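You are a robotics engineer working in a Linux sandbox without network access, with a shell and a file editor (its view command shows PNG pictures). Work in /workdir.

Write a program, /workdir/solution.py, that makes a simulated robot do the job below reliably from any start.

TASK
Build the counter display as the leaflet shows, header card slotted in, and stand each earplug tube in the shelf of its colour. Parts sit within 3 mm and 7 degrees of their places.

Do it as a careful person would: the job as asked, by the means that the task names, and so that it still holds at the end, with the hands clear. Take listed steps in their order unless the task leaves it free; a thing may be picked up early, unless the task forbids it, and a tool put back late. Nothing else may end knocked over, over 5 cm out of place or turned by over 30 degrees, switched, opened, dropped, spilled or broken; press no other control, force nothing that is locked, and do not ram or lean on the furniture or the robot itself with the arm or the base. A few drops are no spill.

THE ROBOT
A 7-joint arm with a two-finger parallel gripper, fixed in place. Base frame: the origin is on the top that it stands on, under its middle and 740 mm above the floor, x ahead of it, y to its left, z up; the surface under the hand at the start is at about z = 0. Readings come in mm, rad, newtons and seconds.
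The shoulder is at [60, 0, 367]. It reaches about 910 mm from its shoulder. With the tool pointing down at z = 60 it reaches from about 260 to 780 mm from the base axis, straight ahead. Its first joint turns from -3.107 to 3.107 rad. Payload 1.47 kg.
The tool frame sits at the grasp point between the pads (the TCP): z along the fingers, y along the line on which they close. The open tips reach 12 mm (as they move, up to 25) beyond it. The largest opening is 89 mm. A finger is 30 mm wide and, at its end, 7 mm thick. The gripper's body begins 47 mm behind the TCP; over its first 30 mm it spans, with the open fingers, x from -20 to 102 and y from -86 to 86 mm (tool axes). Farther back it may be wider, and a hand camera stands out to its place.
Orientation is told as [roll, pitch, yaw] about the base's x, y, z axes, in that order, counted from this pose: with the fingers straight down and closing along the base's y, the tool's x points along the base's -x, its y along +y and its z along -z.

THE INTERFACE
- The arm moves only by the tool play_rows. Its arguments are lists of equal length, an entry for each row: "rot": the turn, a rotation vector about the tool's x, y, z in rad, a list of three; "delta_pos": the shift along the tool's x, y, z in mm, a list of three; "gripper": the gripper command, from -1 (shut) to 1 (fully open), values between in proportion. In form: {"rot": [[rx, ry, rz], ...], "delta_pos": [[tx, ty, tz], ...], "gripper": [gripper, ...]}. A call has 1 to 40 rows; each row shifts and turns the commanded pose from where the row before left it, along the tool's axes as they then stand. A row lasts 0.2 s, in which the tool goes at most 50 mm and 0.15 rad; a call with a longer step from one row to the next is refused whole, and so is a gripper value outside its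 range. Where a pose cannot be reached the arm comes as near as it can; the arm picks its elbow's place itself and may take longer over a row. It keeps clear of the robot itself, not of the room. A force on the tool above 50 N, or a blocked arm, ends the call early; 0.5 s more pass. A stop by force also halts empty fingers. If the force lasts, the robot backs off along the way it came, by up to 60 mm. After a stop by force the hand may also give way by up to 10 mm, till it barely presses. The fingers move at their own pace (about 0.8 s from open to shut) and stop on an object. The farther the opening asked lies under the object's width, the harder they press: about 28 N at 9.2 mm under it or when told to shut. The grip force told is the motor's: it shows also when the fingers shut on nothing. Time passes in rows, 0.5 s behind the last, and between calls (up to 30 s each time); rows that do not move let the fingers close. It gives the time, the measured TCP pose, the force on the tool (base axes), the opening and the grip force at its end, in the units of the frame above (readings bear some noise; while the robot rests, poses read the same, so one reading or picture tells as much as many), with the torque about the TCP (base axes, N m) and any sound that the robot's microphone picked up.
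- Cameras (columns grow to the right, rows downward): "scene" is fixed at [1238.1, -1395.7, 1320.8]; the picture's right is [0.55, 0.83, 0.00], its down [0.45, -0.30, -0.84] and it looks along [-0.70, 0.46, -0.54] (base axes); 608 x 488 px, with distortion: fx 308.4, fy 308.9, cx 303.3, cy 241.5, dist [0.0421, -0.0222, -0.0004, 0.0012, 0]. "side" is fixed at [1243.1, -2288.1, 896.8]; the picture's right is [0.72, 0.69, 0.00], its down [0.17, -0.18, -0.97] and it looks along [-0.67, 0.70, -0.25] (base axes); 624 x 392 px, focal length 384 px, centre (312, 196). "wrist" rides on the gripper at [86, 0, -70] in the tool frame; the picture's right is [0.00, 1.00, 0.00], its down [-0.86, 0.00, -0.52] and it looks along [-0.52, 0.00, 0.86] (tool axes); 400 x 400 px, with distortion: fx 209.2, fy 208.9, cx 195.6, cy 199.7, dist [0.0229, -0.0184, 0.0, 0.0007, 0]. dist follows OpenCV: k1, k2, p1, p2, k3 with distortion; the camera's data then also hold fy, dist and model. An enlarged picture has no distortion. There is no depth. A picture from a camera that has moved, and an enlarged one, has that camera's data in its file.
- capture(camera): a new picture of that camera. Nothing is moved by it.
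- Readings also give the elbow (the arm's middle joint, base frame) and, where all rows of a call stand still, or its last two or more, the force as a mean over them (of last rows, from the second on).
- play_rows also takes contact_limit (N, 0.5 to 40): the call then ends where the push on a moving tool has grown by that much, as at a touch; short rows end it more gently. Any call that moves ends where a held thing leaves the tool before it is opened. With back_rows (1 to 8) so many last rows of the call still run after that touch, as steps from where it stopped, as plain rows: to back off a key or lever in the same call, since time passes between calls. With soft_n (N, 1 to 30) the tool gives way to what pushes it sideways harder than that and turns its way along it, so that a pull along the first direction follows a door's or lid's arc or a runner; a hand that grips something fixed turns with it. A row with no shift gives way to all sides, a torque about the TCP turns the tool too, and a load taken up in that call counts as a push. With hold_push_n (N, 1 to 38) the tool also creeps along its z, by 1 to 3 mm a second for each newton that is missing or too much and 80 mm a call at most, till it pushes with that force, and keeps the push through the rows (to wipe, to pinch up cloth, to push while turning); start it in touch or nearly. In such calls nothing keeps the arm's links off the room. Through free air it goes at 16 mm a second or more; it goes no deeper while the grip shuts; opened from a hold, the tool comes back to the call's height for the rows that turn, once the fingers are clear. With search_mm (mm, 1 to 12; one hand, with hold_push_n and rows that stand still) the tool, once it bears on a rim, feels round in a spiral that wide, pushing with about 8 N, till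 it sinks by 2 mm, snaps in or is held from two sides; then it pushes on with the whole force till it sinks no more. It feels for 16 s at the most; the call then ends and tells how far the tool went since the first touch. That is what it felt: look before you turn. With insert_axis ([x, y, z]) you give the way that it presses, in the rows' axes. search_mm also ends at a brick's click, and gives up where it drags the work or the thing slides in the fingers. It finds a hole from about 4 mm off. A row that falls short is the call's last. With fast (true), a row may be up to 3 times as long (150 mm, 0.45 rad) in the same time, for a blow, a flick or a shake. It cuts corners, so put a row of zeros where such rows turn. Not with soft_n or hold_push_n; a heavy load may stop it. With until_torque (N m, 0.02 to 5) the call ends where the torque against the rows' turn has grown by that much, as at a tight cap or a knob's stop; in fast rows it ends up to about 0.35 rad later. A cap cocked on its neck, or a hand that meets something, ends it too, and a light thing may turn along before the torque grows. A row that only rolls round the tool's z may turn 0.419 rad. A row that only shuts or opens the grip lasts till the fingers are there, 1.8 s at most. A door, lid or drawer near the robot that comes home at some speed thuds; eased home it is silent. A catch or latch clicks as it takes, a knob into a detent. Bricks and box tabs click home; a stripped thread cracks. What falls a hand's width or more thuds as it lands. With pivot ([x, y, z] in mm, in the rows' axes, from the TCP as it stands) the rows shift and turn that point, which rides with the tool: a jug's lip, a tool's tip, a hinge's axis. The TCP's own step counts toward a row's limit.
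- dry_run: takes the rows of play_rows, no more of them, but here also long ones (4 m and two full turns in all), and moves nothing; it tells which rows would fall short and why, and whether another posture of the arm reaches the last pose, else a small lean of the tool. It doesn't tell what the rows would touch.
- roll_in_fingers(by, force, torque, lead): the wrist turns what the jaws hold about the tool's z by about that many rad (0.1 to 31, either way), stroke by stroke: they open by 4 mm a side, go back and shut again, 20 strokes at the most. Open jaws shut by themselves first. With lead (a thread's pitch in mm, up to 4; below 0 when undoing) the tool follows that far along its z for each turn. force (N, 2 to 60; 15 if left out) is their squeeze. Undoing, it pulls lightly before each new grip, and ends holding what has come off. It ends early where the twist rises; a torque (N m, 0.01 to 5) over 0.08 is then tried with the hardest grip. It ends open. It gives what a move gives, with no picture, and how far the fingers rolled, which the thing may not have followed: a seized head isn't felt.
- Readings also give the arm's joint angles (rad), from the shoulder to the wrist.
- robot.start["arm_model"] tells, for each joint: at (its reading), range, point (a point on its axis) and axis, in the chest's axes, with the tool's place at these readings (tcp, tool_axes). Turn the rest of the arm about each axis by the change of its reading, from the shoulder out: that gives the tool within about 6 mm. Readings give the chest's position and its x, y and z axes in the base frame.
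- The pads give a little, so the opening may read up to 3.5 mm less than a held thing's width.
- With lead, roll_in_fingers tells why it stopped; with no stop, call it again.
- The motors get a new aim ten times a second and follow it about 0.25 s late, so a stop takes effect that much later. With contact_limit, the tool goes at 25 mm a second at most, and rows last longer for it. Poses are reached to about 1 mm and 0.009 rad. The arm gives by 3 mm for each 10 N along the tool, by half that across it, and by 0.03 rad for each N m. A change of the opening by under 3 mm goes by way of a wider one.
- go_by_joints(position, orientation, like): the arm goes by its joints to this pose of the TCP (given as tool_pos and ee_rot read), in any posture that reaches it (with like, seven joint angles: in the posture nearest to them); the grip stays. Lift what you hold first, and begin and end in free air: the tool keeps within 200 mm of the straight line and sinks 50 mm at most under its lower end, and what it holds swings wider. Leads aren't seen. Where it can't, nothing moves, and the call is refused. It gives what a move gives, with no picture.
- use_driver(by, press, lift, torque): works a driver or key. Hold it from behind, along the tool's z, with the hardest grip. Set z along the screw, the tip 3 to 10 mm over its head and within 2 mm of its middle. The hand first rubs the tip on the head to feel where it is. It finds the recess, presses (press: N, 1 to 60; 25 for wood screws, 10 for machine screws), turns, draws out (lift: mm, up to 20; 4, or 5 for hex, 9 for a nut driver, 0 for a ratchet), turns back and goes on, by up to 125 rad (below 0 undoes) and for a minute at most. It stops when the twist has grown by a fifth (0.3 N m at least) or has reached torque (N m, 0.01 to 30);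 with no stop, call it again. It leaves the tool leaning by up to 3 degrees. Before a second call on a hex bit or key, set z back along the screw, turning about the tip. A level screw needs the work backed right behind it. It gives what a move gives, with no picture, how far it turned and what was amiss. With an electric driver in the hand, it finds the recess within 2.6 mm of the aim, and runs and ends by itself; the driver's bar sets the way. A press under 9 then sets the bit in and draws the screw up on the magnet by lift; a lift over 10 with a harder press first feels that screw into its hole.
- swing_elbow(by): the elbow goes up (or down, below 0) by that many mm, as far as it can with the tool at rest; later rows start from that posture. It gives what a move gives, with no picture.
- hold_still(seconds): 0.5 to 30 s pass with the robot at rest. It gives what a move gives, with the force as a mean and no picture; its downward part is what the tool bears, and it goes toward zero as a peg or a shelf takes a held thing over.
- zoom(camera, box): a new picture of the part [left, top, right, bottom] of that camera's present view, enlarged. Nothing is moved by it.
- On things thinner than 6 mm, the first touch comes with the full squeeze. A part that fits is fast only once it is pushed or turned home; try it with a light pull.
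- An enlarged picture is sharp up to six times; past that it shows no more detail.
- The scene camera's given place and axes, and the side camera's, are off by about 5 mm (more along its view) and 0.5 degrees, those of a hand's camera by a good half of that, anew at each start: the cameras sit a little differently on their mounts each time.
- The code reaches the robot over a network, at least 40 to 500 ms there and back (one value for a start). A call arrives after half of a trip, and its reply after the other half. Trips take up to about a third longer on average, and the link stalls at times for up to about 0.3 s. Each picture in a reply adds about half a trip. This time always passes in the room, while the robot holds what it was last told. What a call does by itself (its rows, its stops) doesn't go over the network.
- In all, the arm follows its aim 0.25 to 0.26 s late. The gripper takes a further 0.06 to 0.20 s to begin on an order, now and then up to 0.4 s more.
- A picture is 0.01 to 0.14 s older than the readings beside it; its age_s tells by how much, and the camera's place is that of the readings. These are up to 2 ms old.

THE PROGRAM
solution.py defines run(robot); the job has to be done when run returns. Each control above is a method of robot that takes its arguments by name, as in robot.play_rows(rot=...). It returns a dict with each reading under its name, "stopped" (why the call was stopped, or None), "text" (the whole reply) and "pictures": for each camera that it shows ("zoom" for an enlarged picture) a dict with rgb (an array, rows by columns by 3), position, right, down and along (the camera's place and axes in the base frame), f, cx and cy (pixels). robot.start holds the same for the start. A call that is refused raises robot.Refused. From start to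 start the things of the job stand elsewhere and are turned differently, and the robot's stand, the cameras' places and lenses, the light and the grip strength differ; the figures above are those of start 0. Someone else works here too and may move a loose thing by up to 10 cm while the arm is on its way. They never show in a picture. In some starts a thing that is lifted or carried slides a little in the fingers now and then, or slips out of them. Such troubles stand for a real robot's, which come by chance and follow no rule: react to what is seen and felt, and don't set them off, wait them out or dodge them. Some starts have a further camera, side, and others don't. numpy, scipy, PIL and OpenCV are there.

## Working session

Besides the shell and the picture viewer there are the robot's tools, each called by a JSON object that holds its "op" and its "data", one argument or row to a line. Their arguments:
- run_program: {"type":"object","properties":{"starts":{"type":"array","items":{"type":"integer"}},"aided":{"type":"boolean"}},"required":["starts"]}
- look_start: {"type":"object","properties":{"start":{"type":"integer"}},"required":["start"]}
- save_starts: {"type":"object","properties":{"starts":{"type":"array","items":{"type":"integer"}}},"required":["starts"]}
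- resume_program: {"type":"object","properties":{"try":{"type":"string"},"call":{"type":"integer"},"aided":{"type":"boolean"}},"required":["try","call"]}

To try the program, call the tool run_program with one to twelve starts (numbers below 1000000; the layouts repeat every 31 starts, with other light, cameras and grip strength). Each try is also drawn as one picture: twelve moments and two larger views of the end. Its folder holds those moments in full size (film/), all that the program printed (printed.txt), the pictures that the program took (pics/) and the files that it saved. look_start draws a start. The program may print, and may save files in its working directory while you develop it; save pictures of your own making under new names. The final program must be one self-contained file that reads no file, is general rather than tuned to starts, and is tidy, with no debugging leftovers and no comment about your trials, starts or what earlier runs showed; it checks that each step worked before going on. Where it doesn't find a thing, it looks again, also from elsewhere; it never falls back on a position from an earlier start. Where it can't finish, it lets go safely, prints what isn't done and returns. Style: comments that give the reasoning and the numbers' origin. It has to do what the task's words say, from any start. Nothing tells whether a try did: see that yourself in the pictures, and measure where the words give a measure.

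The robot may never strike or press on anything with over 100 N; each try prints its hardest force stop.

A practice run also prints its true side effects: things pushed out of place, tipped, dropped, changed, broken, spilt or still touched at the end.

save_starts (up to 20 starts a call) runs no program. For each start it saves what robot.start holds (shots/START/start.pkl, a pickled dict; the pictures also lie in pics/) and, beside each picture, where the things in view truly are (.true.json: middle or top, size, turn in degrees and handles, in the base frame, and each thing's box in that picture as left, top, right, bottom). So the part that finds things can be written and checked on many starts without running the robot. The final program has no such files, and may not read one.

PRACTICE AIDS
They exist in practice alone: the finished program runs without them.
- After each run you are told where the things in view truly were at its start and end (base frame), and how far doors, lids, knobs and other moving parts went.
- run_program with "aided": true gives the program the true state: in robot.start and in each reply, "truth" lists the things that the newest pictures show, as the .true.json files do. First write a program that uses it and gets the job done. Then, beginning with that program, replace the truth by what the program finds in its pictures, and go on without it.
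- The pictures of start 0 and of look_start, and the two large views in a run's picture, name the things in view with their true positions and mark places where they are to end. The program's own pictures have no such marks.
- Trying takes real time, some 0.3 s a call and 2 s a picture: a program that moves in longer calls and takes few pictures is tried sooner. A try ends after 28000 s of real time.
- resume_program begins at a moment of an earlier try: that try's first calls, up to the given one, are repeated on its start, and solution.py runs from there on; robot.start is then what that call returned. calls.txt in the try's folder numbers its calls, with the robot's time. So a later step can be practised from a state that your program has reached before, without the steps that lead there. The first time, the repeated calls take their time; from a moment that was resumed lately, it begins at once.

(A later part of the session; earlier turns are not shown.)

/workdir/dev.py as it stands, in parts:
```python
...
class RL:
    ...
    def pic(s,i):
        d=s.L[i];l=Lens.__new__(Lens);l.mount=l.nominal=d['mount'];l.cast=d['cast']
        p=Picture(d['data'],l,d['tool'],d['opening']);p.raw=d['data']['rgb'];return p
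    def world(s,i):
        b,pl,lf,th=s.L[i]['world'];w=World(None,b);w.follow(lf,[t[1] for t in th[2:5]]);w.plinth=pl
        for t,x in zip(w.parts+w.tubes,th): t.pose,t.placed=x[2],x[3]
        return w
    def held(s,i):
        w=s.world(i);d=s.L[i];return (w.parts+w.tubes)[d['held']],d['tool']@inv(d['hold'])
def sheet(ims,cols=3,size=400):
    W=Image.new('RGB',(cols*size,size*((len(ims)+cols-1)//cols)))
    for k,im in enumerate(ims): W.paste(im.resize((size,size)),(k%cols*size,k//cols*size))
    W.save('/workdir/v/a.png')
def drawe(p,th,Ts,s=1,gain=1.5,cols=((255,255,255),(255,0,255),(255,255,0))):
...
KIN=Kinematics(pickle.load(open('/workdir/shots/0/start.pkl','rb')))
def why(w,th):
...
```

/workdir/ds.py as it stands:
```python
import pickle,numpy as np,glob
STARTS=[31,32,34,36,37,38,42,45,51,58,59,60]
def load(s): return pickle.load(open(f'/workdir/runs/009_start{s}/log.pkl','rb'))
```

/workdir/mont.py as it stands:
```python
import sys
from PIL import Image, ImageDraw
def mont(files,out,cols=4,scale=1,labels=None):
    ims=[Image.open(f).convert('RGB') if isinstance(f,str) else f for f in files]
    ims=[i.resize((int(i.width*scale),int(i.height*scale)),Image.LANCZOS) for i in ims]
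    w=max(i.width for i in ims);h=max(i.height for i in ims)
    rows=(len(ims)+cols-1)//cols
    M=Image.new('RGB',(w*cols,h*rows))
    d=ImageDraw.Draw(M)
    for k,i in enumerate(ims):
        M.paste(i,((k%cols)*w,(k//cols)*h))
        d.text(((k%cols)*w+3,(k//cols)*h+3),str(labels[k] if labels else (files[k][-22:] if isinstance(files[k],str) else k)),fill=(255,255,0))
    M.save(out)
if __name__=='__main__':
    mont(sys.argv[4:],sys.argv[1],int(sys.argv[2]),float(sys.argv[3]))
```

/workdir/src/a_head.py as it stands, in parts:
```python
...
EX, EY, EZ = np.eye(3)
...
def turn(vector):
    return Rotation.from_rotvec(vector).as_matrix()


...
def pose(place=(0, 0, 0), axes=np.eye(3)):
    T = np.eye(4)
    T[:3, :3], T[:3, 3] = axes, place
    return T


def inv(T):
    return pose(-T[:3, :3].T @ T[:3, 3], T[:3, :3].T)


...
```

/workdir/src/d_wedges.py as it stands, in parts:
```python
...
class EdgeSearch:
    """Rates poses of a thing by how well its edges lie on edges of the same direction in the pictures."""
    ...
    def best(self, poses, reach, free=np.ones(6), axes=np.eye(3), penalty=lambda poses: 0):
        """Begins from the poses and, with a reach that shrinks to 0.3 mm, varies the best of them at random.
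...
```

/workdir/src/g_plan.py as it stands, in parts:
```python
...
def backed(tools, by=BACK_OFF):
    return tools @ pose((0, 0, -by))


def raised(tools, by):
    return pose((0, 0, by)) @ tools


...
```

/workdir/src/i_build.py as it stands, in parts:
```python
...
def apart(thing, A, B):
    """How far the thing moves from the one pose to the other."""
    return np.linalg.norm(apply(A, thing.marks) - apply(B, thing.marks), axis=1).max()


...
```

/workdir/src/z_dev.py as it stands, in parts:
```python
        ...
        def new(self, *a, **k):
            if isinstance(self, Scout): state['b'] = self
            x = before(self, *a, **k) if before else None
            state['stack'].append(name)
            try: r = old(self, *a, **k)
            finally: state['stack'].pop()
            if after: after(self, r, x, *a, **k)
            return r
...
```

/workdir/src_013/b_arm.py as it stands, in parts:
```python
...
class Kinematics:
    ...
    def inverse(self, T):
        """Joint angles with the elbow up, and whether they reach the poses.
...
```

```bash
cd /workdir && cat src/a_head.py | sed -n 1,96p; cat src/f_find.py
```

```text
"""Builds the counter display and fills it with the earplug tubes."""
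import collections
import functools
import itertools

import cv2
import numpy as np
from scipy import ndimage
from scipy.spatial.transform import Rotation

# ---------------------------------------------------------------------------
# Geometry helpers.  Lengths are mm, angles rad; a pose is a 4 x 4 matrix.
# ---------------------------------------------------------------------------
EX, EY, EZ = np.eye(3)
TOOL_DOWN = np.diag([-1.0, 1.0, -1.0])  # the tool's axes at roll = pitch = yaw = 0


def turn(vector):
    return Rotation.from_rotvec(vector).as_matrix()


def turn_of(matrix):
    return Rotation.from_matrix(matrix[..., :3, :3]).as_rotvec()


def turning(start, end):
    """The shortest turn from one direction to another."""
    axis = np.cross(start, end)
    return turn(unit(axis) * np.arctan2(np.linalg.norm(axis), start @ end))


def pose(place=(0, 0, 0), axes=np.eye(3)):
    T = np.eye(4)
    T[:3, :3], T[:3, 3] = axes, place
    return T


def inv(T):
    return pose(-T[:3, :3].T @ T[:3, 3], T[:3, :3].T)


def apply(T, points):
    return np.asarray(points, float) @ T[:3, :3].T + T[:3, 3]


def placed(poses, points):
    """The points under each of the poses."""
    return points @ poses[:, :3, :3].transpose(0, 2, 1) + poses[:, None, :3, 3]


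def moved(poses, shifts, turns, pivots):
    """The poses, or copies of one pose, each turned about its pivot and then shifted."""
    motions = np.tile(np.eye(4), (len(turns), 1, 1))
    motions[:, :3, :3] = turn(turns)
    motions[:, :3, 3] = shifts + pivots - (motions[:, :3, :3] @ np.asarray(pivots, float)[..., None])[..., 0]
    return motions @ poses


def shifted(T, by):
    return pose(T[:3, 3] + by, T[:3, :3])


def unit(v):
    return v / np.maximum(np.linalg.norm(v, axis=-1, keepdims=True), 1e-9)


def gap(A, B):
    """Distance and angle between two poses."""
    return np.linalg.norm(A[:3, 3] - B[:3, 3]), np.linalg.norm(turn_of(inv(A) @ B))


def between(A, B, share):
    return pose(A[:3, 3] + share * (B[:3, 3] - A[:3, 3]), A[:3, :3] @ turn(share * turn_of(inv(A) @ B)))


def level(x, y, yaw, z=0.0):
    return pose((x, y, z), turn(EZ * yaw))


def grid(*axes):
    return np.stack(np.meshgrid(*axes, indexing="ij"), -1)


def tool_axes(heading, tilt=0.0, roll=0.0):
    """Fingers down with the camera's side towards `heading`; tilt > 0 raises the camera's side."""
    return turn(EZ * (heading + np.pi)) @ turn(EY * tilt) @ turn(EX * roll) @ TOOL_DOWN


class Failed(Exception):
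    """A step did not work; the caller may try it in another way."""


class Dropped(Failed):
    """The held thing has left the fingers."""


# ---------------------------------------------------------------------------
# Finding things in sets of pictures
# ---------------------------------------------------------------------------
SLIDING = (20, 20, 0.1, 1e-4, 1e-4, 0.1)  # the leeway of a thing that lies flat


def seen_values(pictures, covers, images, points):
    """Each picture's value at the points, 0 where they are hidden or out of view."""
    values = []
    for picture, cover, image in zip(pictures, covers, images):
        pixels, depth = picture.project(points)
        column, row = (np.clip(pixels[..., i] + 0.5, 0, cover.shape[1 - i] - 1).astype(int) for i in (0, 1))
        seen = (np.abs(pixels[..., 0] - column) < 1) & (np.abs(pixels[..., 1] - row) < 1) & (depth > 15)
        seen &= cover[row, column] > depth - 3
        values.append(image[row, column] * (seen if image.ndim == 2 else seen[..., None]))
    return values


def agreement(values):
    """From -1 to 1: how well the pictures that have a say agree; a lone one counts for little."""
    return sum(values) / (sum(np.abs(v) for v in values) + 1.2)


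def find_board(pictures):
    """Slides the board's plan, wood with grey racks on it, over a map of where wood is seen."""
    cell, span = 6.0, np.arange(-1020, 1021, 6.0)
    points = grid(span, span, [BOARD_TOP])[:, :, 0]
    images = [(2 * p.feature("wood") - 1) * (1 - sum(p.feature(c) for c in COLOURS)) for p in pictures]
    wood = agreement(seen_values(pictures, [p.depths(ROBOT_BOXES) for p in pictures], images, points))
    window, best = grid(*[np.arange(-70, 71) * cell] * 2, [BOARD_TOP - 1])[:, :, 0], (0.0, None)
    for yaw in np.radians(np.arange(-180, 180, 4)):
        local = window @ turn(EZ * yaw)
        edge = Boxes.of(BOARD).distance(local)[..., 0]
        plan = np.where(edge < 0, 1.0, np.where(edge < 30, -2.0, 0.0))
        plan[(Boxes.of(*RACKS).distance(local + 5 * EZ) < 0).any(-1)] = -4.0
        match = cv2.filter2D(wood, -1, plan / np.abs(plan).sum(), borderType=cv2.BORDER_CONSTANT)
        if match.max() > best[0]:
            best = match.max(), level(*points.reshape(-1, 3)[match.argmax(), :2], yaw)
    if best[0] < 0.15:
        return None
    board = fit(pictures, BOARD_SHAPES, best[1], SLIDING, (25, 15, 8, 5), ROBOT_BOXES, spacing=6)
    return board.pose if board.share > 0.2 else None


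def find_leaflet(pictures, board, hiding):
    """Seeks the leaflet behind the board by its three darkest drawings."""
    inner = np.vstack([d.mean(0) + share * (d[::2] - d.mean(0)) for d in DRAWINGS for share in (0.3, 0.75)])
    outer = np.vstack([d.mean(0) + 1.35 * (d[::2] - d.mean(0)) for d in DRAWINGS])
    guesses = np.array([board @ level(*g) for g in grid(
        np.arange(-180, 181, 9), np.arange(130, 281, 7), np.arange(-0.24, 0.25, 0.08)).reshape(-1, 3)])
    front = [p for p in pictures if apply(inv(board @ level(0, 175, 0) @ SHEET), p.camera[:3, 3])[2] > 120]
    covers = [p.depths(hiding) for p in front]
    images = [np.clip(4 * (p.light - ndimage.maximum_filter(p.light, 45)) + 1.6, -1, 1) for p in front]

    def paper(points):
        return agreement(seen_values(front, covers, images, placed(guesses, points))).mean(1)

    if not front:
        return None
    guess = guesses[(paper(outer) - paper(inner)).argmax()]
    leaflet = fit(front, [("dark", d) for d in DRAWINGS], guess, SLIDING, (12, 8, 4, 3), hiding, spacing=4)
    return leaflet.pose if leaflet.share > 0.4 else None


def read_order(pictures, leaflet, hiding):
    """The shelves' colours from front to back, as the leaflet's view from above shows them."""
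    rows = apply(leaflet @ SHEET, grid(np.arange(68, 135, 4.0), DRAWN_ROWS, [0.0])[:, :, 0])
    images = [np.stack([p.feature(c) for c in COLOURS], -1) for p in pictures]
    counts = sum(seen_values(pictures, [p.depths(hiding) for p in pictures], images, rows)).sum(0)
    order = [COLOURS[i] for i in counts.argmax(1)]
    return order if len(set(order)) == 3 and (counts.max(1) > 0.6 * counts.sum(1) + 2).all() else None


class ColourSearch:
    """Finds shelves and tubes as the places that show their colour from every direction."""

    def __init__(self, pictures, hiding, space):
        self.pictures, self.hiding = pictures, hiding
        self.covers = [p.depths(hiding) for p in pictures]
        self.votes = []
        for picture in pictures:
            colours = np.stack([picture.feature(c) for c in COLOURS], -1)
            # A pixel of another part's colour has no say: that part may stand in front.
            self.votes.append(np.where(colours > 0.5, 1, np.where(colours.max(2, keepdims=True) > 0.5, 0, -1)).astype(np.int8))
        self.space = space[self.score(space).max(1) > 0.2]
        self.random = np.random.default_rng(0)

    def score(self, points, channel=slice(None)):
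        return agreement(seen_values(self.pictures, self.covers, [v[..., channel] for v in self.votes], points))

    def explain(self, corners, channel=slice(None)):
        """Colour inside this solid's outline is accounted for and points to nothing else."""
        for picture, vote in zip(self.pictures, self.votes):
            pixels, depth = picture.project(corners)
            if depth.min() > 15:
                mask = np.zeros(vote.shape[:2], np.uint8)
                cv2.fillConvexPoly(mask, cv2.convexHull(pixels.round().astype(np.int32)), 1)
                mask = cv2.dilate(mask, np.ones((5, 5))) > 0
                vote[mask, channel] = np.minimum(vote[mask, channel], 0)

    def guesses(self, thing):
        """Poses in which the thing would fill a patch of its colour, by a random search; none if there is no patch."""
        channel, count = COLOURS.index(thing.colour), 3000
        seeds = self.space[self.score(self.space, channel) > 0.3]
        if len(seeds) < 3:
            return []
        poses = np.tile(np.eye(4), (count, 1, 1))
        poses[:, :3, :3] = (turn(np.outer(self.random.uniform(0, 2 * np.pi, count), EZ))
                            @ turn(np.outer(self.random.choice(thing.rests, count), EY)))
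        poses[:, :3, 3] = self.random.choice(seeds, count)
        for spread in (8, 6, 5, 4, 3, 2, 1.5, 1, 0):
            points = placed(poses, thing.inside)
            scores = np.where(points[..., 2] > 0, self.score(points, channel), -1).mean(1)
            poses = np.repeat(poses[np.argsort(-scores)[:int(5 + 5 * spread)]], 16, 0)
            noise = self.random.normal(0, 0.6 * spread, (len(poses), 6))
            noise[::16] = 0
            poses[:, :3, :3] = poses[:, :3, :3] @ turn(noise[:, 3:] / np.maximum(thing.sway, 20))
            poses[:, :3, 3] += noise[:, :3]
        return [guess for T in poses[::16] for sunk in (0, 5, 10) for guess in thing.lookalikes(shifted(T, -sunk * EZ))
                if scores.max() > 0.25]

    def find(self, thing, match):
        """The thing's pose or None.  `match` fits its edges; a patch that is something else is passed over."""
        edges = EdgeSearch(self.pictures, thing, self.hiding)
        for _ in range(4):
            if not (guesses := self.guesses(thing)):
                break
            seen = match(edges, guesses, 4.0)
            real = plausible(thing, seen, self.hiding)
            self.explain(apply(seen.pose if real else guesses[0], thing.corners), COLOURS.index(thing.colour))
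            if real:
                return seen.pose
        return None


def tumbled(plate, spread, count=100000):
    """Random poses in which a side or the card lies about flat, near where it was last known to be."""
    random, middle = np.random.default_rng(int(spread)), plate.marks.mean(0)
    normal = np.eye(3)[np.ptp(plate.corners, axis=0).argmin()]
    poses = np.array([pose(axes=turning(normal, way * EZ)) @ pose(-middle) for way in (1, -1)])[random.integers(2, size=count)]
    leans = 0.12 * random.standard_cauchy((count, 1)) * unit(random.normal(size=(count, 3)) * [1, 1, 0])
    poses = moved(moved(poses, 0, np.outer(random.uniform(0, 2 * np.pi, count), EZ), np.zeros(3)), 0, leans, np.zeros(3))
    poses[:, :2, 3] += apply(plate.last, middle)[:2] + random.normal(0, spread, (count, 2))
    poses[:, 2, 3] += random.uniform(0, PLINTH_TOP, count) - placed(poses, plate.corners)[..., 2].min(1)
    return poses


def plausible(thing, seen, hiding):
    """What is real shows its edges and rests on something."""
    corners = apply(seen.pose, thing.corners)
    return seen.share > 0.5 * thing.sure and corners[:, 2].min() > -5 and (hiding + TABLE).distance(corners).min() < 7


def coloured_share(pictures, thing, T, hiding):
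    """How much of what should be seen of the thing shows its colour."""
    covers, points = [p.depths(hiding) for p in pictures], apply(T, thing.inside)
    seen = sum(seen_values(pictures, covers, [np.ones(p.light.shape) for p in pictures], points)).sum()
    return sum(seen_values(pictures, covers, [p.feature(thing.colour) for p in pictures], points)).sum() / seen if seen else 1.0
```

```bash
cd /workdir && cat src/d_vision.py src/c_boxes.py; free -m; nproc
```

```text
# ---------------------------------------------------------------------------
# Pictures.  Only the wrist camera is used: it can go close, and its mounting
# error can be measured, since it stays the same however the hand is turned.
# ---------------------------------------------------------------------------
def ramp(value, middle, width):
    return np.clip(0.5 + (value - middle) / width, 0, 1)


class Lens:
    """What all pictures share: the camera's pose on the tool and the colour cast."""

    def __init__(self, data, tool):
        axes = Rotation.from_matrix(np.array([data["right"], data["down"], data["along"]]).T).as_matrix()
        self.nominal = inv(tool) @ pose(data["position"], axes)
        self.mount, self.cast = self.nominal, np.zeros(2)

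    def balance(self, pictures):
        """The table is grey and fills much of the view: its colour is the cast."""
        chroma = np.concatenate([p.chroma[p.light > 4] for p in pictures])
        for reach in (0.25, 0.12, 0.08, 0.08):
            self.cast = np.median(chroma[np.abs(chroma - self.cast).max(1) < reach], 0)
        for picture in pictures:
            picture.maps.clear()


class Picture:
    def __init__(self, data, lens, tool, opening):
        self.lens, self.tool, self.f = lens, tool, data["f"]
        self.centre = np.array([data["cx"], data["cy"]]) - 0.5  # counted from the first pixel's middle
        self.rgb = cv2.GaussianBlur(data["rgb"].astype(np.float32), (0, 0), 0.6)
        logs = np.log(self.rgb + 5)  # the offset keeps the grain of black things from counting as colour
        self.chroma, self.light = logs[..., [0, 2]] - logs[..., 1:2], np.log(self.rgb.mean(2) + 5)
        self.maps = {}
        self.hand = finger_boxes(opening).at(tool)

    @property
    def camera(self):
        return self.tool @ self.lens.mount

    def project(self, points):
        """Pixels and depths."""
        p = apply(inv(self.camera), points)
        return self.centre + self.f * p[..., :2] / np.maximum(p[..., 2:], 1.0), p[..., 2]

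    def feature(self, name):
        """A map that runs from 0 to 1 with how much a pixel looks like the named material.

        The limits lie midway between the materials' colours in log(R/G) and log(B/G)."""
        if name not in self.maps:
            r, b = np.moveaxis(self.chroma - self.lens.cast.astype(np.float32), 2, 0)
            self.maps[name] = {
                "red": lambda: ramp(np.minimum(r - 0.5, r + 0.6 * b - 0.38), 0, 0.2),
                "green": lambda: ramp(np.minimum.reduce([-r - 0.5 * b - 0.58, -r - 0.2, 0.1 - b]), 0, 0.16),
                "blue": lambda: ramp(np.minimum.reduce([b - r - 0.28, b - 0.08, 0.04 - r]), 0, 0.2),
                "wood": lambda: ramp(np.minimum.reduce([r - b - 0.25, r - 0.05, 0.25 - r - 0.6 * b]), 0, 0.16),
                "warm": lambda: (self.rgb[..., 0] - self.rgb[..., 2]) / 60,
                "cold": lambda: (self.rgb[..., 2] - self.rgb[..., 0]) / 60,
                "brown": lambda: r / 0.12,
                "dark": lambda: -self.light / 0.35,
            }[name]().astype(np.float32)
        return self.maps[name]

    def edge_strength(self, reach):
        """For each direction, a map of how much more of an edge there is within `reach` pixels than all round."""
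        reach = int(round(1.6 ** round(np.log(reach) / np.log(1.6)))) if reach > 0.8 else 0
        if "edges" not in self.maps:
            logs = np.log(self.rgb + 12)
            gx, gy = (cv2.Sobel(logs, -1, *order, scale=1 / 8) for order in ((1, 0), (0, 1)))
            angles = 2 * np.pi * np.arange(DIRECTIONS, dtype=np.float32)[:, None, None] / DIRECTIONS
            power = (gx ** 2 + gy ** 2).sum(2)
            aligned = (np.cos(angles) * (gy ** 2 - gx ** 2).sum(2) - np.sin(angles) * 2 * (gx * gy).sum(2)) / (power + 1e-9)
            self.maps["edges"] = ramp(aligned, 0.7, 0.4) * np.sqrt(power) / (np.sqrt(power) + 0.03)
        if reach not in self.maps:
            disc = cv2.getStructuringElement(cv2.MORPH_ELLIPSE, (2 * (reach // 2) + 1,) * 2)
            near = [cv2.GaussianBlur(cv2.dilate(layer, disc), (0, 0), 0.5 + reach / 2) for layer in self.maps["edges"]]
            self.maps[reach] = np.array([layer - cv2.blur(layer, (6 * reach + 15,) * 2) for layer in near]) * (2 - 0.5 ** reach)
        return self.maps[reach]

    @staticmethod
    def read(image, pixels, outside=np.nan):
        """The image's values at any pixels."""
        places = np.moveaxis(pixels[..., ::-1], -1, 0)
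        if image.ndim == 3:
            return np.stack([Picture.read(image[..., c], pixels, outside) for c in range(image.shape[2])], -1)
        return ndimage.map_coordinates(image, places, order=1, cval=outside, prefilter=False)

    def depths(self, boxes):
        """The depth, for each pixel, of the nearest of the boxes and the hand itself."""
        boxes, size = boxes + self.hand, np.array(self.light.shape[::-1])
        nearest = np.full(self.light.shape, 1e4, np.float32)
        nearest[int(max(0, self.centre[1] + 0.64 * self.f)):] = 0  # the camera's own housing
        for T, half, corners in zip(boxes.poses, boxes.halves, boxes.corners()):
            pixels, depth = self.project(corners)
            low, high = (np.clip(edge, 0, size).astype(int) for edge in (pixels.min(0), pixels.max(0) + 2))
            if depth.max() < 1 or (high <= low).any():
                continue
            view = (inv(T) @ self.camera).astype(np.float32)
            u, v = (((np.arange(low[i], high[i]) - self.centre[i]) / self.f).astype(np.float32) for i in (0, 1))
            enter, leave = 0, np.inf
            for row, reach in zip(view, half.astype(np.float32)):
                slope = 1 / (u * row[0] + v[:, None] * row[1] + row[2] + 1e-9)
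                one, other = (-reach - row[3]) * slope, (reach - row[3]) * slope
                enter, leave = np.maximum(enter, np.minimum(one, other)), np.minimum(leave, np.maximum(one, other))
            window = nearest[low[1]:high[1], low[0]:high[0]]
            np.minimum(window, np.where(enter < leave, enter, np.inf), out=window)
        return ndimage.minimum_filter(nearest, 5)  # a little wider, for blur and small errors

    def outline(self, corners, spacing):
        """Points along the outline of a convex solid, and the outward directions in the picture."""
        pixels, depth = self.project(corners)
        if depth.min() < 15:
            return np.zeros((0, 3)), np.zeros((0, 2))
        ring = cv2.convexHull(pixels.astype(np.float32), returnPoints=False)[:, 0]
        ring = np.append(ring, ring[0])
        run = np.append(0, np.cumsum(np.linalg.norm(np.diff(pixels[ring], axis=0), axis=1)))
        marks = np.arange(0.5, run[-1], max(2.0, spacing * self.f / depth.mean()))
        edge = np.searchsorted(run, marks) - 1
        share = ((marks - run[edge]) / (run[edge + 1] - run[edge]))[:, None]
        a, b = ring[edge], ring[edge + 1]
        return corners[a] + share * (corners[b] - corners[a]), unit(pixels[b] - pixels[a])[:, ::-1] * [1, -1]

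    def edges(self, feature, pixels, outward, reach):
        """How far outward, within `reach` pixels, the feature ends; NaN where it doesn't."""
        offsets = np.arange(-np.ceil(reach) - 4, np.ceil(reach) + 5)
        line = pixels[:, None] + offsets[:, None] * outward[:, None]
        value, rgb = np.nan_to_num(self.read(self.feature(feature), line), nan=-99), self.read(self.rgb, line, 0)
        fall = np.where(value[:, 6:-2] > -99, value[:, 2:-6] - value[:, 6:-2], 0)
        steep = np.linalg.norm(rgb[:, 2:] - rgb[:, :-2], axis=2)
        near = 1 - 0.4 * (offsets[4:-4] / (reach + 1)) ** 2
        best = (np.clip(fall, 0, 1) * near * steep[:, 3:-3] ** 0.3).argmax(1)
        # A colour limit is crossed off the true edge; the steepest change of the raw colour is not.
        around = best[:, None] + np.arange(1, 6)
        weight = np.take_along_axis(steep, around, 1) ** 3 + 1e-9
        found = (weight * offsets[around + 1]).sum(1) / weight.sum(1)
        return np.where(fall[np.arange(len(best)), best] > 0.4, found, np.nan)


class Fit(collections.namedtuple("Fit", "pose found sought")):
    """A pose, with how much of the thing's edges was found there and how much was sought."""

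    @property
    def share(self):
        return self.found / np.maximum(self.sought, 1e-6)

    @property
    def score(self):
        return self.found - 0.08 * self.sought  # an edge that is missing counts against


def fit(pictures, shapes, guess, leeway, reaches=(6, 3, 1.5), hiding=NOTHING, lens_leeway=None, spacing=2.0):
    """Moves a thing so that its outlines lie on the edges in the pictures.

    shapes: (feature, corners of a convex solid in the thing's frame).
    leeway: how far the thing may be from the guess, along and about its own axes.
    reaches: how far (mm) edges are sought, round by round.  With lens_leeway the camera's
    mounting error is fitted too.  Tells the pose and how much of the outline was found."""
    lens, T = pictures[0].lens, guess.copy()
    stiffness = 1 / np.append(leeway, [1e-6] * 6 if lens_leeway is None else lens_leeway) ** 2
    covers = [picture.depths(hiding) for picture in pictures]
    for reach in reaches:
        rows, misses, noises, sought = [], [], [], 0
        for picture, cover in zip(pictures, covers):
            for feature, corners in shapes:
                points, outward = picture.outline(apply(T, corners), spacing)
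                pixels, depth = picture.project(points)
                seen = picture.read(cover, pixels, 0) > depth - 4
                if not seen.any():
                    continue
                points, outward, pixels, depth = points[seen], outward[seen], pixels[seen], depth[seen]
                scale = depth / picture.f
                found = picture.edges(feature, pixels, outward, max(2.0, reach / scale.mean()))
                # An edge point spans a plane with the camera; the outline's point has to lie in it.
                plane = np.column_stack([outward, -((outward * (pixels - picture.centre)).sum(1) + found) / picture.f])
                plane, local = unit(plane), apply(inv(picture.camera), points)
                own = plane @ picture.camera[:3, :3].T @ guess[:3, :3]
                lever = (points - T[:3, 3]) @ guess[:3, :3]
                good = np.isfinite(found)
                rows.append(np.hstack([own, np.cross(lever, own), -plane, -np.cross(local, plane)])[good])
                misses.append((plane * local).sum(1)[good])
                noises.append(np.hypot(0.5 * scale, 0.15)[good])
                sought += len(points)
        if sum(map(len, misses)) < 8:
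            return Fit(guess, 0, sought)
        rows, misses, noises = (np.concatenate(x) for x in (rows, misses, noises))
        offset, error = inv(guess) @ T, np.eye(4) if lens_leeway is None else inv(lens.nominal) @ lens.mount
        so_far = np.concatenate([offset[:3, 3], turn_of(offset), error[:3, 3], turn_of(error)])
        step = np.zeros(12)
        for slack in np.linspace(reach / 2, reach / 10, 6):
            # Neighbouring points err alike, so eight of them count as one.
            weight = 1 / (8 * noises ** 2) / (1 + ((misses + rows @ step) / np.hypot(slack, noises)) ** 2) ** 2
            step = -np.linalg.solve(rows.T * weight @ rows + np.diag(stiffness),
                                    rows.T @ (weight * misses) + stiffness * so_far)
        T = guess @ pose(offset[:3, 3] + step[:3], turn(step[3:6]) @ offset[:3, :3])
        if lens_leeway is not None:
            lens.mount = lens.mount @ pose(step[6:9], turn(step[9:]))
    found = np.sum(np.abs(misses + rows @ step) < 2 * noises + 0.3)
    return Fit(T, found, sought)


# ---------------------------------------------------------------------------
# Solids.  Everything that can be touched or can hide something is a set of boxes.
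# ---------------------------------------------------------------------------
SIGNS = np.array(list(itertools.product((-1.0, 1.0), repeat=3)))


class Boxes:
    def __init__(self, poses, halves):
        self.poses, self.halves = np.reshape(poses, (-1, 4, 4)), np.reshape(halves, (-1, 3))

    @staticmethod
    def of(*spans):
        """From (x0, x1, y0, y1, z0, z1) for each box."""
        spans = np.reshape(spans, (-1, 3, 2)).astype(float)
        return Boxes([pose(s.mean(1)) for s in spans], np.abs(spans[..., 1] - spans[..., 0]) / 2)

    def at(self, T):
        return Boxes(T @ self.poses, self.halves)

    def grown(self, by):
        return Boxes(self.poses, self.halves + by)

    def __add__(self, other):
        return Boxes(np.concatenate([self.poses, other.poses]), np.concatenate([self.halves, other.halves]))

    def corners(self):
        return np.array([apply(T, SIGNS * half) for T, half in zip(self.poses, self.halves)])

    def distance(self, points):
        """From each point to each box; below zero inside."""
        local = np.einsum("nji,...nj->...ni", self.poses[:, :3, :3], points[..., None, :] - self.poses[:, :3, 3])
        over = np.abs(local) - self.halves
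        return np.linalg.norm(np.maximum(over, 0), axis=-1) + np.minimum(over.max(-1), 0)

    def clearance(self, placements, others, enough=30.0):
        """The least gap to the other boxes for each placement of these, by separating axes."""
        poses = np.asarray(placements)[:, None] @ self.poses
        radius = np.linalg.norm(self.halves, axis=1)[:, None]
        k, m, n = np.nonzero(others.distance(poses[..., :3, 3]) - radius < enough)
        A, B = poses[k, m, :3, :3].transpose(0, 2, 1), others.poses[n, :3, :3].transpose(0, 2, 1)
        axes = unit(np.concatenate([A, B, np.cross(A[:, :, None], B[:, None]).reshape(-1, 9, 3)], 1))
        apart = (np.abs(axes @ (poses[k, m, :3, 3] - others.poses[n, :3, 3])[..., None])
                 - np.abs(axes @ A.transpose(0, 2, 1)) @ self.halves[m, :, None]
                 - np.abs(axes @ B.transpose(0, 2, 1)) @ others.halves[n, :, None])[..., 0]
        apart[np.linalg.norm(axes, axis=2) < 0.5] = -np.inf  # parallel edges give no axis
        least = np.full(len(poses), float(enough))
        np.minimum.at(least, k, apart.max(1))
        return least


NOTHING = Boxes([], [])


def finger_boxes(opening):
    """Pads and links in the tool's frame, as measured in the cameras' pictures."""
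    inner, tip = opening / 2, tip_reach(opening)
    return Boxes.of(*[(-half, half, side * inner, side * (inner + thick), tip - low, tip - high)
                      for side in (-1, 1)
                      for half, thick, low, high in ((15.5, 7.5, 0, 39), (9, 15, 8, 40), (14, 20, 38, 53),
                                                     (14, 34, 53, 66), (15, max(42, 68 - inner), 63, 100))])


# The gripper's body, the box at its back, the camera with its stalk, and the wrist.
HAND_BODY = Boxes.of((-27, 27, -53, 53, -47, -85), (-40, 40, -56, 56, -85, -180), (-58, -30, -30, 30, -83, -123),
                     (72, 108, -18, 18, -60, -100), (30, 92, -13, 13, -88, -138), (-46, 46, -46, 46, -180, -295))


def hand_boxes(opening):
    return finger_boxes(opening) + HAND_BODY


               total        used        free      shared  buff/cache   available
Mem:            3984         334        3654          13         222        3649
Swap:              0           0           0
2
```

```bash
cd /workdir && cat > t.py <<'E'
from dev import *
r=RL('014_start117');r2=RL('014_start121')
ims=[]
for R,i in ((r,15),(r,18),(r,19),(r,21),(r2,24),(r2,25)):
    th,T=R.held(i);p=R.pic(i)
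    ims.append(drawe(p,th,[T],gain=1.8))
    print(i,[ (t['name'],t['centre'],t.get('tilt')) for t in R.L[i]['truth'] if 'side' in t['name']], R.L[i]['tool'][:3,3], R.L[i]['opening'])
sheet(ims)
E
python3 t.py
```

```text
15 [('stepped side', [220.0, 230.0, 76.0], 0), ('stepped side', [545.0, 230.0, 122.0], 0)] [545.4 246.8 137.6] 5.0
18 [('stepped side', [395.0, 228.0, 123.0], 0), ('stepped side', [545.0, 230.0, 81.0], 0)] [395.4 245.7 138. ] 4.9
19 [('stepped side', [396.0, 240.0, 171.0], 18), ('stepped side', [545.0, 230.0, 81.0], 0)] [396.2 260.7 180.5] 4.9
21 [('stepped side', [397.0, 238.0, 185.0], 18), ('stepped side', [545.0, 230.0, 81.0], 0)] [396.8 259.7 194.4] 4.9
24 [('stepped side', [373.0, 25.0, 96.0], 4), ('stepped side', [478.0, -82.0, 81.0], 0)] [384.2  36.2 137.9] 4.7
25 [('stepped side', [371.0, 24.0, 124.0], 3), ('stepped side', [478.0, -82.0, 81.0], 0)] [382.8  36.1 165.3] 4.7
```

View /workdir/v/a.png

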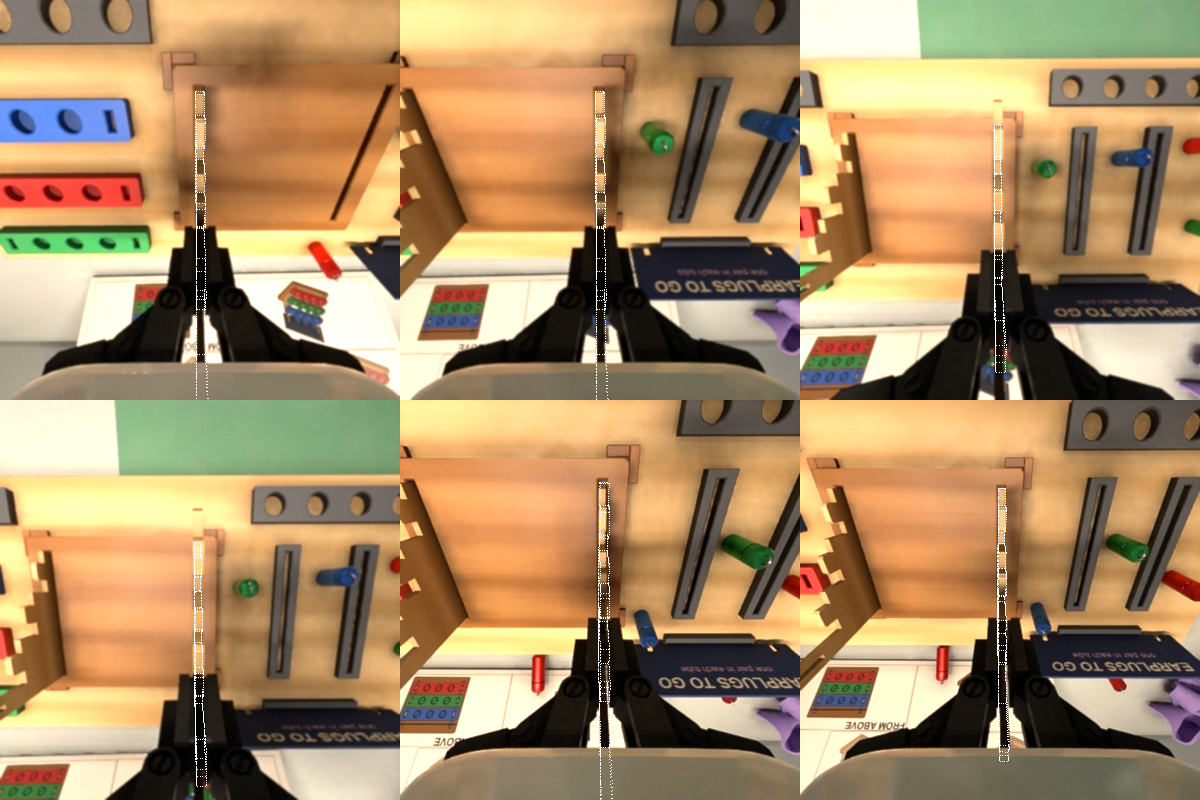

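```bash
cd /workdir && cat > t.py <<'E'
from dev import *
r=RL('014_start117')
i=18
th,T=r.held(i);p=r.pic(i)
F=r.L[18]['tool']@inv(r.L[19]['hold'])
edges=th.edges;edges = edges[np.abs(edges[:, 3]) > 0.9] * np.append(np.ones(14), 2).astype(np.float32)
tool=r.L[i]['tool'];closing=tool[:3,1];strip=tool[:3,0]
for name,ed in (('short',edges),('all',th.edges)):
  S=EdgeSearch([p],th,edges=ed)
  for n,G in (('true',T),('false',F)):
    f=S.best(G,0.6,(1,.3,1,0,1,0),np.column_stack([strip, closing, np.cross(strip, closing)]))
    print(name,n,'%.1f %.1f %.1f'%(f.found,f.sought,f.score),apart(th,f.pose,G))
a=drawe(p,th,[T],s=4,gain=1.3).crop((600,300,1000,1100));b=drawe(p,th,[F],s=4,gain=1.3).crop((600,300,1000,1100));c=drawe(p,th,[],s=4,gain=1.3).crop((600,300,1000,1100))
W=Image.new('RGB',(1200,800));[W.paste(x,(400*k,0)) for k,x in enumerate((c,a,b))];W.save('v/a.png')
E
python3 t.py
```

```text
short true 62.1 175.0 48.1 1.3742097009979883
short false 81.4 195.0 65.8 0.7666391505441839
all true 106.8 260.4 85.9 1.6158463392586622
all false 80.9 382.7 50.3 1.3226128087569733
```

View /workdir/v/a.png

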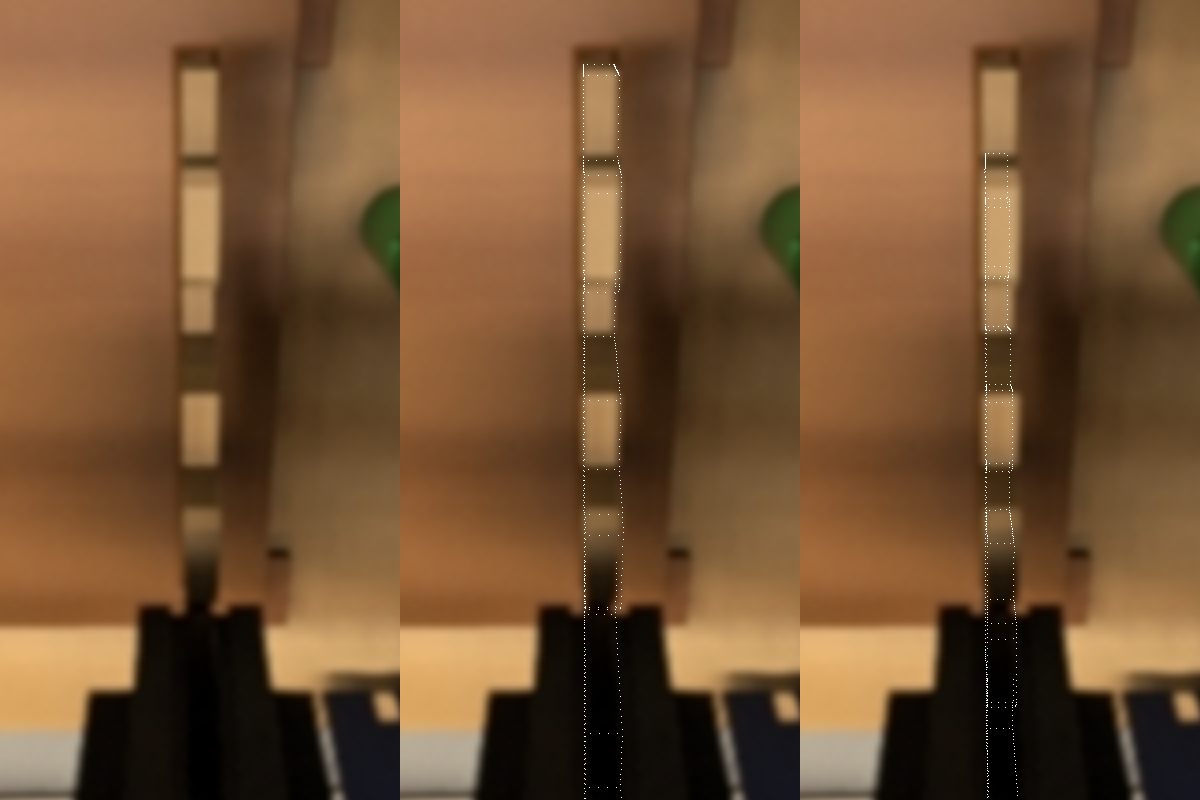

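```bash
cd /workdir && f() { cut -c1-${4:-150} runs/014_start$1/log.txt | sed 's/  */ /g; s/tilt0 //g' | awk -v a=$2 -v b=$3 '$1>=a && $1<=b'; }; echo == 99; f 99 0 520 330| grep -v "sits\|home\|again #\|push"; echo == 98;  f 98 0 1700 | grep "!!!\|spot\|aside\|MISS\|REFU\|plaus\|close" | head -40; echo == 96;  f 96 1150 1200
```

```text
== 99
 144 close green shelf #17 0.50/2306 [ 11.4 147.4 14.9] tilt32 yaw0 [err [ 0.3 -0.4 -0.1] tilt 32/31]
 144 LOCATE 11 red shelf [225.6 30.7 18.5] yaw-180; green shelf [ 11.4 147.4 14.9] tilt32 yaw0; blue shelf [312.5 -37.6 18.5] yaw176; blue tube [354.5 22.4 23.5] yaw124; blue tube [ 287.9 -164.7 23.5] yaw-130; blue tube [-216.1 -18. 34.5] yaw-77; green tube [-137.3 51.1 34.5] tilt0
 144 PICK side [-170. 0. 11.] yaw0 tool [-170. 17. 91.6] tilt0v yaw-90 cost 0.0 open 18 call 66
 185 picked 4.8
 185 PUT side final [74.9 -0. 16.1] yaw-0 tool [74.9 16.7 97.7] tilt0v yaw-90 
 192 inhand #18 0.36/185 used [0. 0. 0.] 0.0 op 4.8 [err [-0.1 -0.1 0.3] tilt 0/0]
 209 PICK side [-250. 0. 11.] yaw0 tool [-250. 17. 91.6] tilt0v yaw-90 cost 0.4 open 18 call 93
 232 picked 4.8
 232 PUT side final [-74.7 -0.7 16.1] yaw0 tool [-74.8 15.7 96.7] tilt0v yaw-90 
 240 inhand #21 0.44/175 used [0. 0. 0.] 0.0 op 4.8 [err [ 0.4 -0.3 -0.1] tilt 0/0]
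 258 PICK red shelf [225.6 30.7 18.5] yaw-180 tool [225.6 30.7 38.4] tilt0v yaw0 cost 0.0 open 47 call 119
 282 picked 34.1
 282 PUT red shelf final [ 0.1 -46.6 47.6] yaw0 tool [ -0.3 -46.6 66.3] tilt0v yaw0 
 291 inhand #25 0.45/398 used [0. 0. 0.] 0.0 op 34.1 [err [ 0.1 -0.2 -0.2] tilt 0/0]
 311 !!!! Trying again: there is no way to grasp the green shelf.
 402 close green shelf #38 0.48/2292 [ 11.7 147.3 14.9] tilt31 yaw0 [err [ 0.6 -0.5 -0.1] tilt 31/31]
 402 LOCATE 8 green shelf [ 11.7 147.3 14.9] tilt31 yaw0; blue shelf [312.3 -38. 18.5] yaw-4; blue tube [354.1 23. 23.5] yaw44; blue tube [ 288.4 -165.2 23.5] yaw66; blue tube [-215.6 -18.3 34.5] yaw11; green tube [-133.8 -44.8 34.5] yaw167; green tube [391. -97.3 23.5] yaw15
 402 !!!! Trying again: there is no way to grasp the green shelf.
 516 close green shelf #49 0.50/2292 [ 11.7 147.3 14.8] tilt31 yaw-180 [err [ 0.5 -0.5 -0.2] tilt 31/31]
 516 LOCATE 8 green shelf [ 11.7 147.3 14.8] tilt31 yaw-180; blue shelf [313.1 -37.9 18.5] yaw-4; blue tube [ 288.1 -165.1 23.5] yaw134; blue tube [354.3 22.3 23.5] yaw58; blue tube [-215.6 -18.1 34.5] yaw73; green tube [-136.8 51.1 34.5] yaw176; green tube [390.3 -97.7 23.5] y
 516 !!!! Trying again: there is no way to grasp the green shelf.
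== 98
 32 REFUSED go_by_joints it found no way there; nothing moved
 115 close green shelf #17 0.45/2311 [350.3 26.3 13.5] tilt25 yaw-90 [err [-0.8 -0. -0.4] tilt 25/25]
 324 PUT green shelf spot [ 150. -185. 7.5] yaw-0 tool [ 139.3 -185. 32.8] tilt26v yaw-0 
 332 REFUSED go_by_joints it found no way there; nothing moved
 332 !!!! Trying again: a move by the joints was refused: it found no way there; nothing moved.
 332 PUT green shelf spot [ 100. -185. 7.5] yaw-0 tool [ 89.3 -185. 32.8] tilt26v yaw-0 
 332 REFUSED go_by_joints it found no way there; nothing moved
 332 !!!! Trying again: a move by the joints was refused: it found no way there; nothing moved.
 332 PUT green shelf spot [220. 44. 18.5] yaw-0 tool [209.3 44. 43.8] tilt26v yaw-0 
 340 PUT green shelf spot [ 150. -185. 7.5] yaw180 tool [ 165.3 -187.8 33.9] tilt38v yaw-175 
 350 PUT green shelf spot [220. 44. 18.5] yaw-0 tool [207.9 44. 42.6] tilt26v yaw-1 
 446 close green shelf #42 0.40/2158 [219.9 43.5 18.5] yaw179 [err [-0.3 -0.4 -0.5] tilt 0/0]
 1178 !!!! Trying again: the red tube does not sit in its place.
 1215 plausible red tube False #98 0.13/380 21 [-54.8 -21.8 41. ] tilt30 yaw-142
 1215 !!!! Trying again: the red tube was not found.
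 1273 close red tube #109 0.28/213 [ 48.9 -27.1 36. ] tilt90v yaw-115 [err [ 5.5 20.3 -34. ] tilt 90/0]
 1273 !!!! Trying again: there is no way to grasp the red tube.
 1303 REFUSED go_by_joints it found no way there; nothing moved
 1318 plausible red tube False #117 0.19/359 41 [ 39.7 -27.5 25. ] tilt86 yaw-172
 1318 plausible red tube False #117 0.15/415 28 [ -7.2 -33.4 36. ] tilt90 yaw-115
 1340 close red tube #120 0.28/221 [-62.9 -24.9 41.5] tilt21 yaw138 [err [-20.5 22.4 -25.2] tilt 21/0]
 1340 !!!! Trying again: there is no way to grasp the red tube.
 1367 REFUSED go_by_joints it found no way there; nothing moved
 1367 REFUSED go_by_joints it found no way there; nothing moved
 1367 REFUSED go_by_joints it found no way there; nothing moved
 1383 plausible red tube False #128 0.13/333 18 [ -8.5 -25.4 23.6] tilt87 yaw-31
 1383 plausible red tube False #128 0.18/455 48 [ 51.7 -26.6 24.4] tilt90v yaw-87
 1404 close red tube #131 0.22/433 [-39.8 -40.1 39.3] tilt29 yaw-166 [err [ 1.5 4.9 -27.6] tilt 29/0]
 1404 !!!! Trying again: there is no way to grasp the red tube.
 1448 plausible red tube False #139 0.11/561 18 [-32.4 -27.1 33.5] tilt87v yaw-143
 1448 plausible red tube False #139 0.14/915 55 [ 42.8 -48. 50.5] yaw100
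 1448 plausible red tube False #139 0.17/502 44 [ 20. -28. 36.9] tilt30 yaw7
 1448 plausible red tube False #139 0.15/1030 72 [-43.5 -46.7 50.5] yaw94
 1448 !!!! Trying again: the red tube was not found.
 1487 plausible red tube False #147 0.18/468 48 [-32.5 -25.1 36.5] tilt38v yaw-28
 1511 close red tube #150 0.42/148 [ 22.2 -15.6 37.8] tilt86 yaw-1 [err [ 19.7 31.9 -31.9] tilt 86/0]
 1511 !!!! Trying again: there is no way to grasp the red tube.
 1536 REFUSED go_by_joints it found no way there; nothing moved
 1536 REFUSED go_by_joints it found no way there; nothing moved
 1536 REFUSED go_by_joints it found no way there; nothing moved
== 96
 1156 again #90 0.70/157 [-0.7 -1.1 0. ] [err [-0. -1.2 -0. ] tilt 90/90]
 1166 picked 18.0
 1166 PUT green tube spot [185. 11. 20.] tilt90 yaw90 tool [185. 10.4 42.5] tilt36v yaw90 
 1168 REFUSED go_by_joints it found no way there; nothing moved
 1168 !!!! Trying again: a move by the joints was refused: it found no way there; nothing moved.
 1168 PUT green tube spot [185. 44. 20.] tilt90 yaw90 tool [185. 43.4 42.5] tilt36v yaw90 
 1172 REFUSED go_by_joints it found no way there; nothing moved
 1172 !!!! Trying again: a move by the joints was refused: it found no way there; nothing moved.
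 1172 PUT green tube spot [ 50. -185. 9.] tilt90 yaw0 tool [ 49.4 -185. 31.5] tilt36v yaw-0 
 1182 inhand #91 0.45/162 used [0. 0. 0.] 0.0 op 18.0 [err [-2.1 0.1 -0.3] tilt 90/90]
```

```bash
cd /workdir && ls runs/014_start96 | head -20; grep -n "go_by" runs/014_start96/calls.txt | sed -n 1,3p | cut -c1-300; awk '{print}' runs/014_start96/calls.txt | grep -n " 116[0-9]\.\| 117[0-3]\." | cut -c1-260 | head -14
```

```text
calls.txt
film
film.png
log.txt
pics
pics.pkl
printed.txt
solution.py
3:3 4.9 s go_by_joints
4:4 7.3 s go_by_joints
7:7 11.0 s go_by_joints
535:535 1161.7 s play_rows
536:536 1163.9 s play_rows
537:537 1165.9 s play_rows
538:538 1168.4 s go_by_joints
539:539 1171.5 s go_by_joints
```

```bash
cd /workdir && grep -A3 "^ *114[0-9] PICK\|^ *113[0-9] PICK\|^ *112[0-9] PICK" runs/014_start96/log.txt | cut -c1-200; cat > t.py <<'E'
from dev import *
print(KIN.limits.T)
r=RL('014_start96');w=r.world(90)
d=r.L[90];tool=d['tool'];g=backed(tool,-55);s=raised(g,35)
hold=r.L[91]['hold']
q0,_=KIN.inverse(s);print('start',s[:3,3],q0)
ax=w.board[:3,:3]
for yaw in (0,):
    T=w.board@pose((185,10.4,42.5+42),turn(EZ*np.pi/2)@turn(EY*np.pi/2)@hold[:3,:3]);print(T[:3,2],KIN.inverse(T))
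    T=w.board@pose((185,10.4,42.5+42),turn(EZ*np.pi/2)@turn(-EY*np.pi/2)@hold[:3,:3]);print(T[:3,2],KIN.inverse(T))
E
python3 t.py
```

```text
  1142 PICK green tube [314.3 167.9   9. ] tilt90 yaw-134 tool [311.6 170.3  31.6] tilt36v yaw-116 cost 15.5 open 53 askew  call 527
  1156   again #90 0.70/157 [-0.7 -1.1  0. ] [err [-0.  -1.2 -0. ] tilt 90/90]
  1166   picked 18.0
  1166 PUT green tube spot [185.  11.  20.] tilt90 yaw90 tool [185.   10.4  42.5] tilt36v yaw90 
[[-3.05 -2.02 -3.05 -0.05 -3.05 -1.66 -3.05]
 [ 3.05  2.06  3.05  3.16  3.05  3.11  3.05]]
start [780.88 349.14  66.03] [[0.38 1.39 0.   0.75 0.71 0.64 1.91]]
[0.   0.59 0.81] (array([[ 0.  ,  1.87,  0.  ,  0.64,  2.24,  2.39, -2.29]]), array([False]))
[-0.   -0.59 -0.81] (array([[ 0.5 ,  1.13,  0.  ,  1.05, -0.56,  1.34, -0.84]]), array([ True]))
```

```bash
cd /workdir && cat feas.py | head -60; cat > t.py <<'E'
from dev import *
r=RL('014_start99');w=r.world(39)
th=w.shelves[1];print(th, inv(w.board)@th.pose, (inv(w.board)@w.leaflet)[:3,3])
why(w,th)
for s in w.parts: 
    if s is not th and s.placed: s.pose=None
why(w,th)
sheet([drawe(r.pic(i),th,[th.pose],gain=1.6) for i in (36,37,38)])
E
python3 t.py
```

```text
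from dev import *
import json
def world(i):
    th={}
    for f in glob.glob(f'shots/{i}/pics/*.true.json'):
        for t in json.load(open(f))['things']: th[(t['name'],tuple(t['centre']))]=t
    th=list(th.values());s=pickle.load(open(f'shots/{i}/start.pkl','rb'))
    h=[t for t in th if t['name'] in('display plinth','display board','header card')][0]
    B=level(0,0,np.radians(h['yaw']));B[:2,3]=np.array(h['centre'][:2])-(B[:2,:2]@([-210,112] if h['name']=='header card' else [0,0]))
    l=[t for t in th if t['name']=='display leaflet']
    L=level(*l[0]['centre'][:2],np.radians(l[0]['yaw']))@level(0,-77,0) if l else B@level(-20,190,0)
    w=World(Kinematics(s),B);w.follow(L,COLOURS)
    sh=[t for t in th if t['name']=='display shelf'];tu=[t for t in th if t['name']=='earplug tube']
    for S,t in zip(w.shelves,sh):
        S.pose=level(*t['centre'][:2],np.radians(t['yaw']),t['centre'][2]-.5*(t['centre'][2] in(8,19)));a=np.radians(t.get('tilt',0))
        if a>0:
            opts=[S.pose@pose(axes=turn(e*a*g)) for g in(1,-1) for e in((EX,) if a>.2 else (EY,))]
            S.pose=max(opts,key=lambda T:S.boxes.clearance([T],w.floor+w.solids(*w.shelves))[0])
    for S,t in zip(w.tubes,tu):
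        a=np.radians(t.get('tilt',0));S.pose=level(*t['centre'][:2],np.radians(t['yaw']),t['centre'][2])
        if a>1.5: S.pose=S.pose@pose(axes=turn(EY*a*np.random.choice([1,-1])))
        elif a>0: S.pose=pose(S.pose[:3,3],B[:3,:3]@turn(-EX*a))
        S.pose=S.pose@pose((0,0,-3.5))
    return w
def desc(w,T):
    return f"{np.round(apply(inv(w.board),T[:3,3])).astype(int)} l{np.arccos(min(1,-T[2,2])):.2f}".replace('  ',' ').replace('  ',' ')
def chain(w,th,lim=1.2,n=4):
    o=[]
    for k in range(n):
        t0=time.time();g=w.plan(th)
        if g is None: o.append(f'NONE {th} {np.round(apply(inv(w.board),th.pose[:3,3]))}');return o,False
        pl,c=w.best_place(th,g.hold,w.seats(th),lambda:w.spots(th,LIES[type(th)]),w.solids(th))
        if g.cost>lim: o.append(f"{th} {desc(w,g.frame@g.approach)} c{g.cost:.1f} o{g.opening:.0f}>{'F' if pl.final else 'S'} {desc(w,pl.pose@g.hold.tool)} {time.time()-t0:.0f}s")
        th.pose=pl.pose if pl.final or np.isfinite(pl.within) else w.resting(th,pl.pose)
        if pl.final:
            th.placed=True
            if th in w.tubes: th.pose=pose(th.pose[:3,3],w.board[:3,:3])
            return o,True
    return o+['LOOP'],False
if __name__=='__main__':
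  for i in [int(a) for a in sys.argv[1:]] or range(31):
    np.random.seed(i);w=world(i);o=[];t0=time.time()
    for th in w.parts+w.tubes:
        if th.pose is None: continue
        x,ok=chain(w,th,3.5);o+=x
        if not ok: th.pose=w.seats(th)[0][0];th.placed=True
    print(i,round(time.time()-t0),' | '.join(o),flush=True)Traceback (most recent call last):
  File "/workdir/t.py", line 3, in <module>
    th=w.shelves[1];print(th, inv(w.board)@th.pose, (inv(w.board)@w.leaflet)[:3,3])
                              ~~~~~~~~~~~~^~~~~~~~
ValueError: matmul: Input operand 1 does not have enough dimensions (has 0, gufunc core with signature (n?,k),(k,m?)->(n?,m?) requires 1)
```

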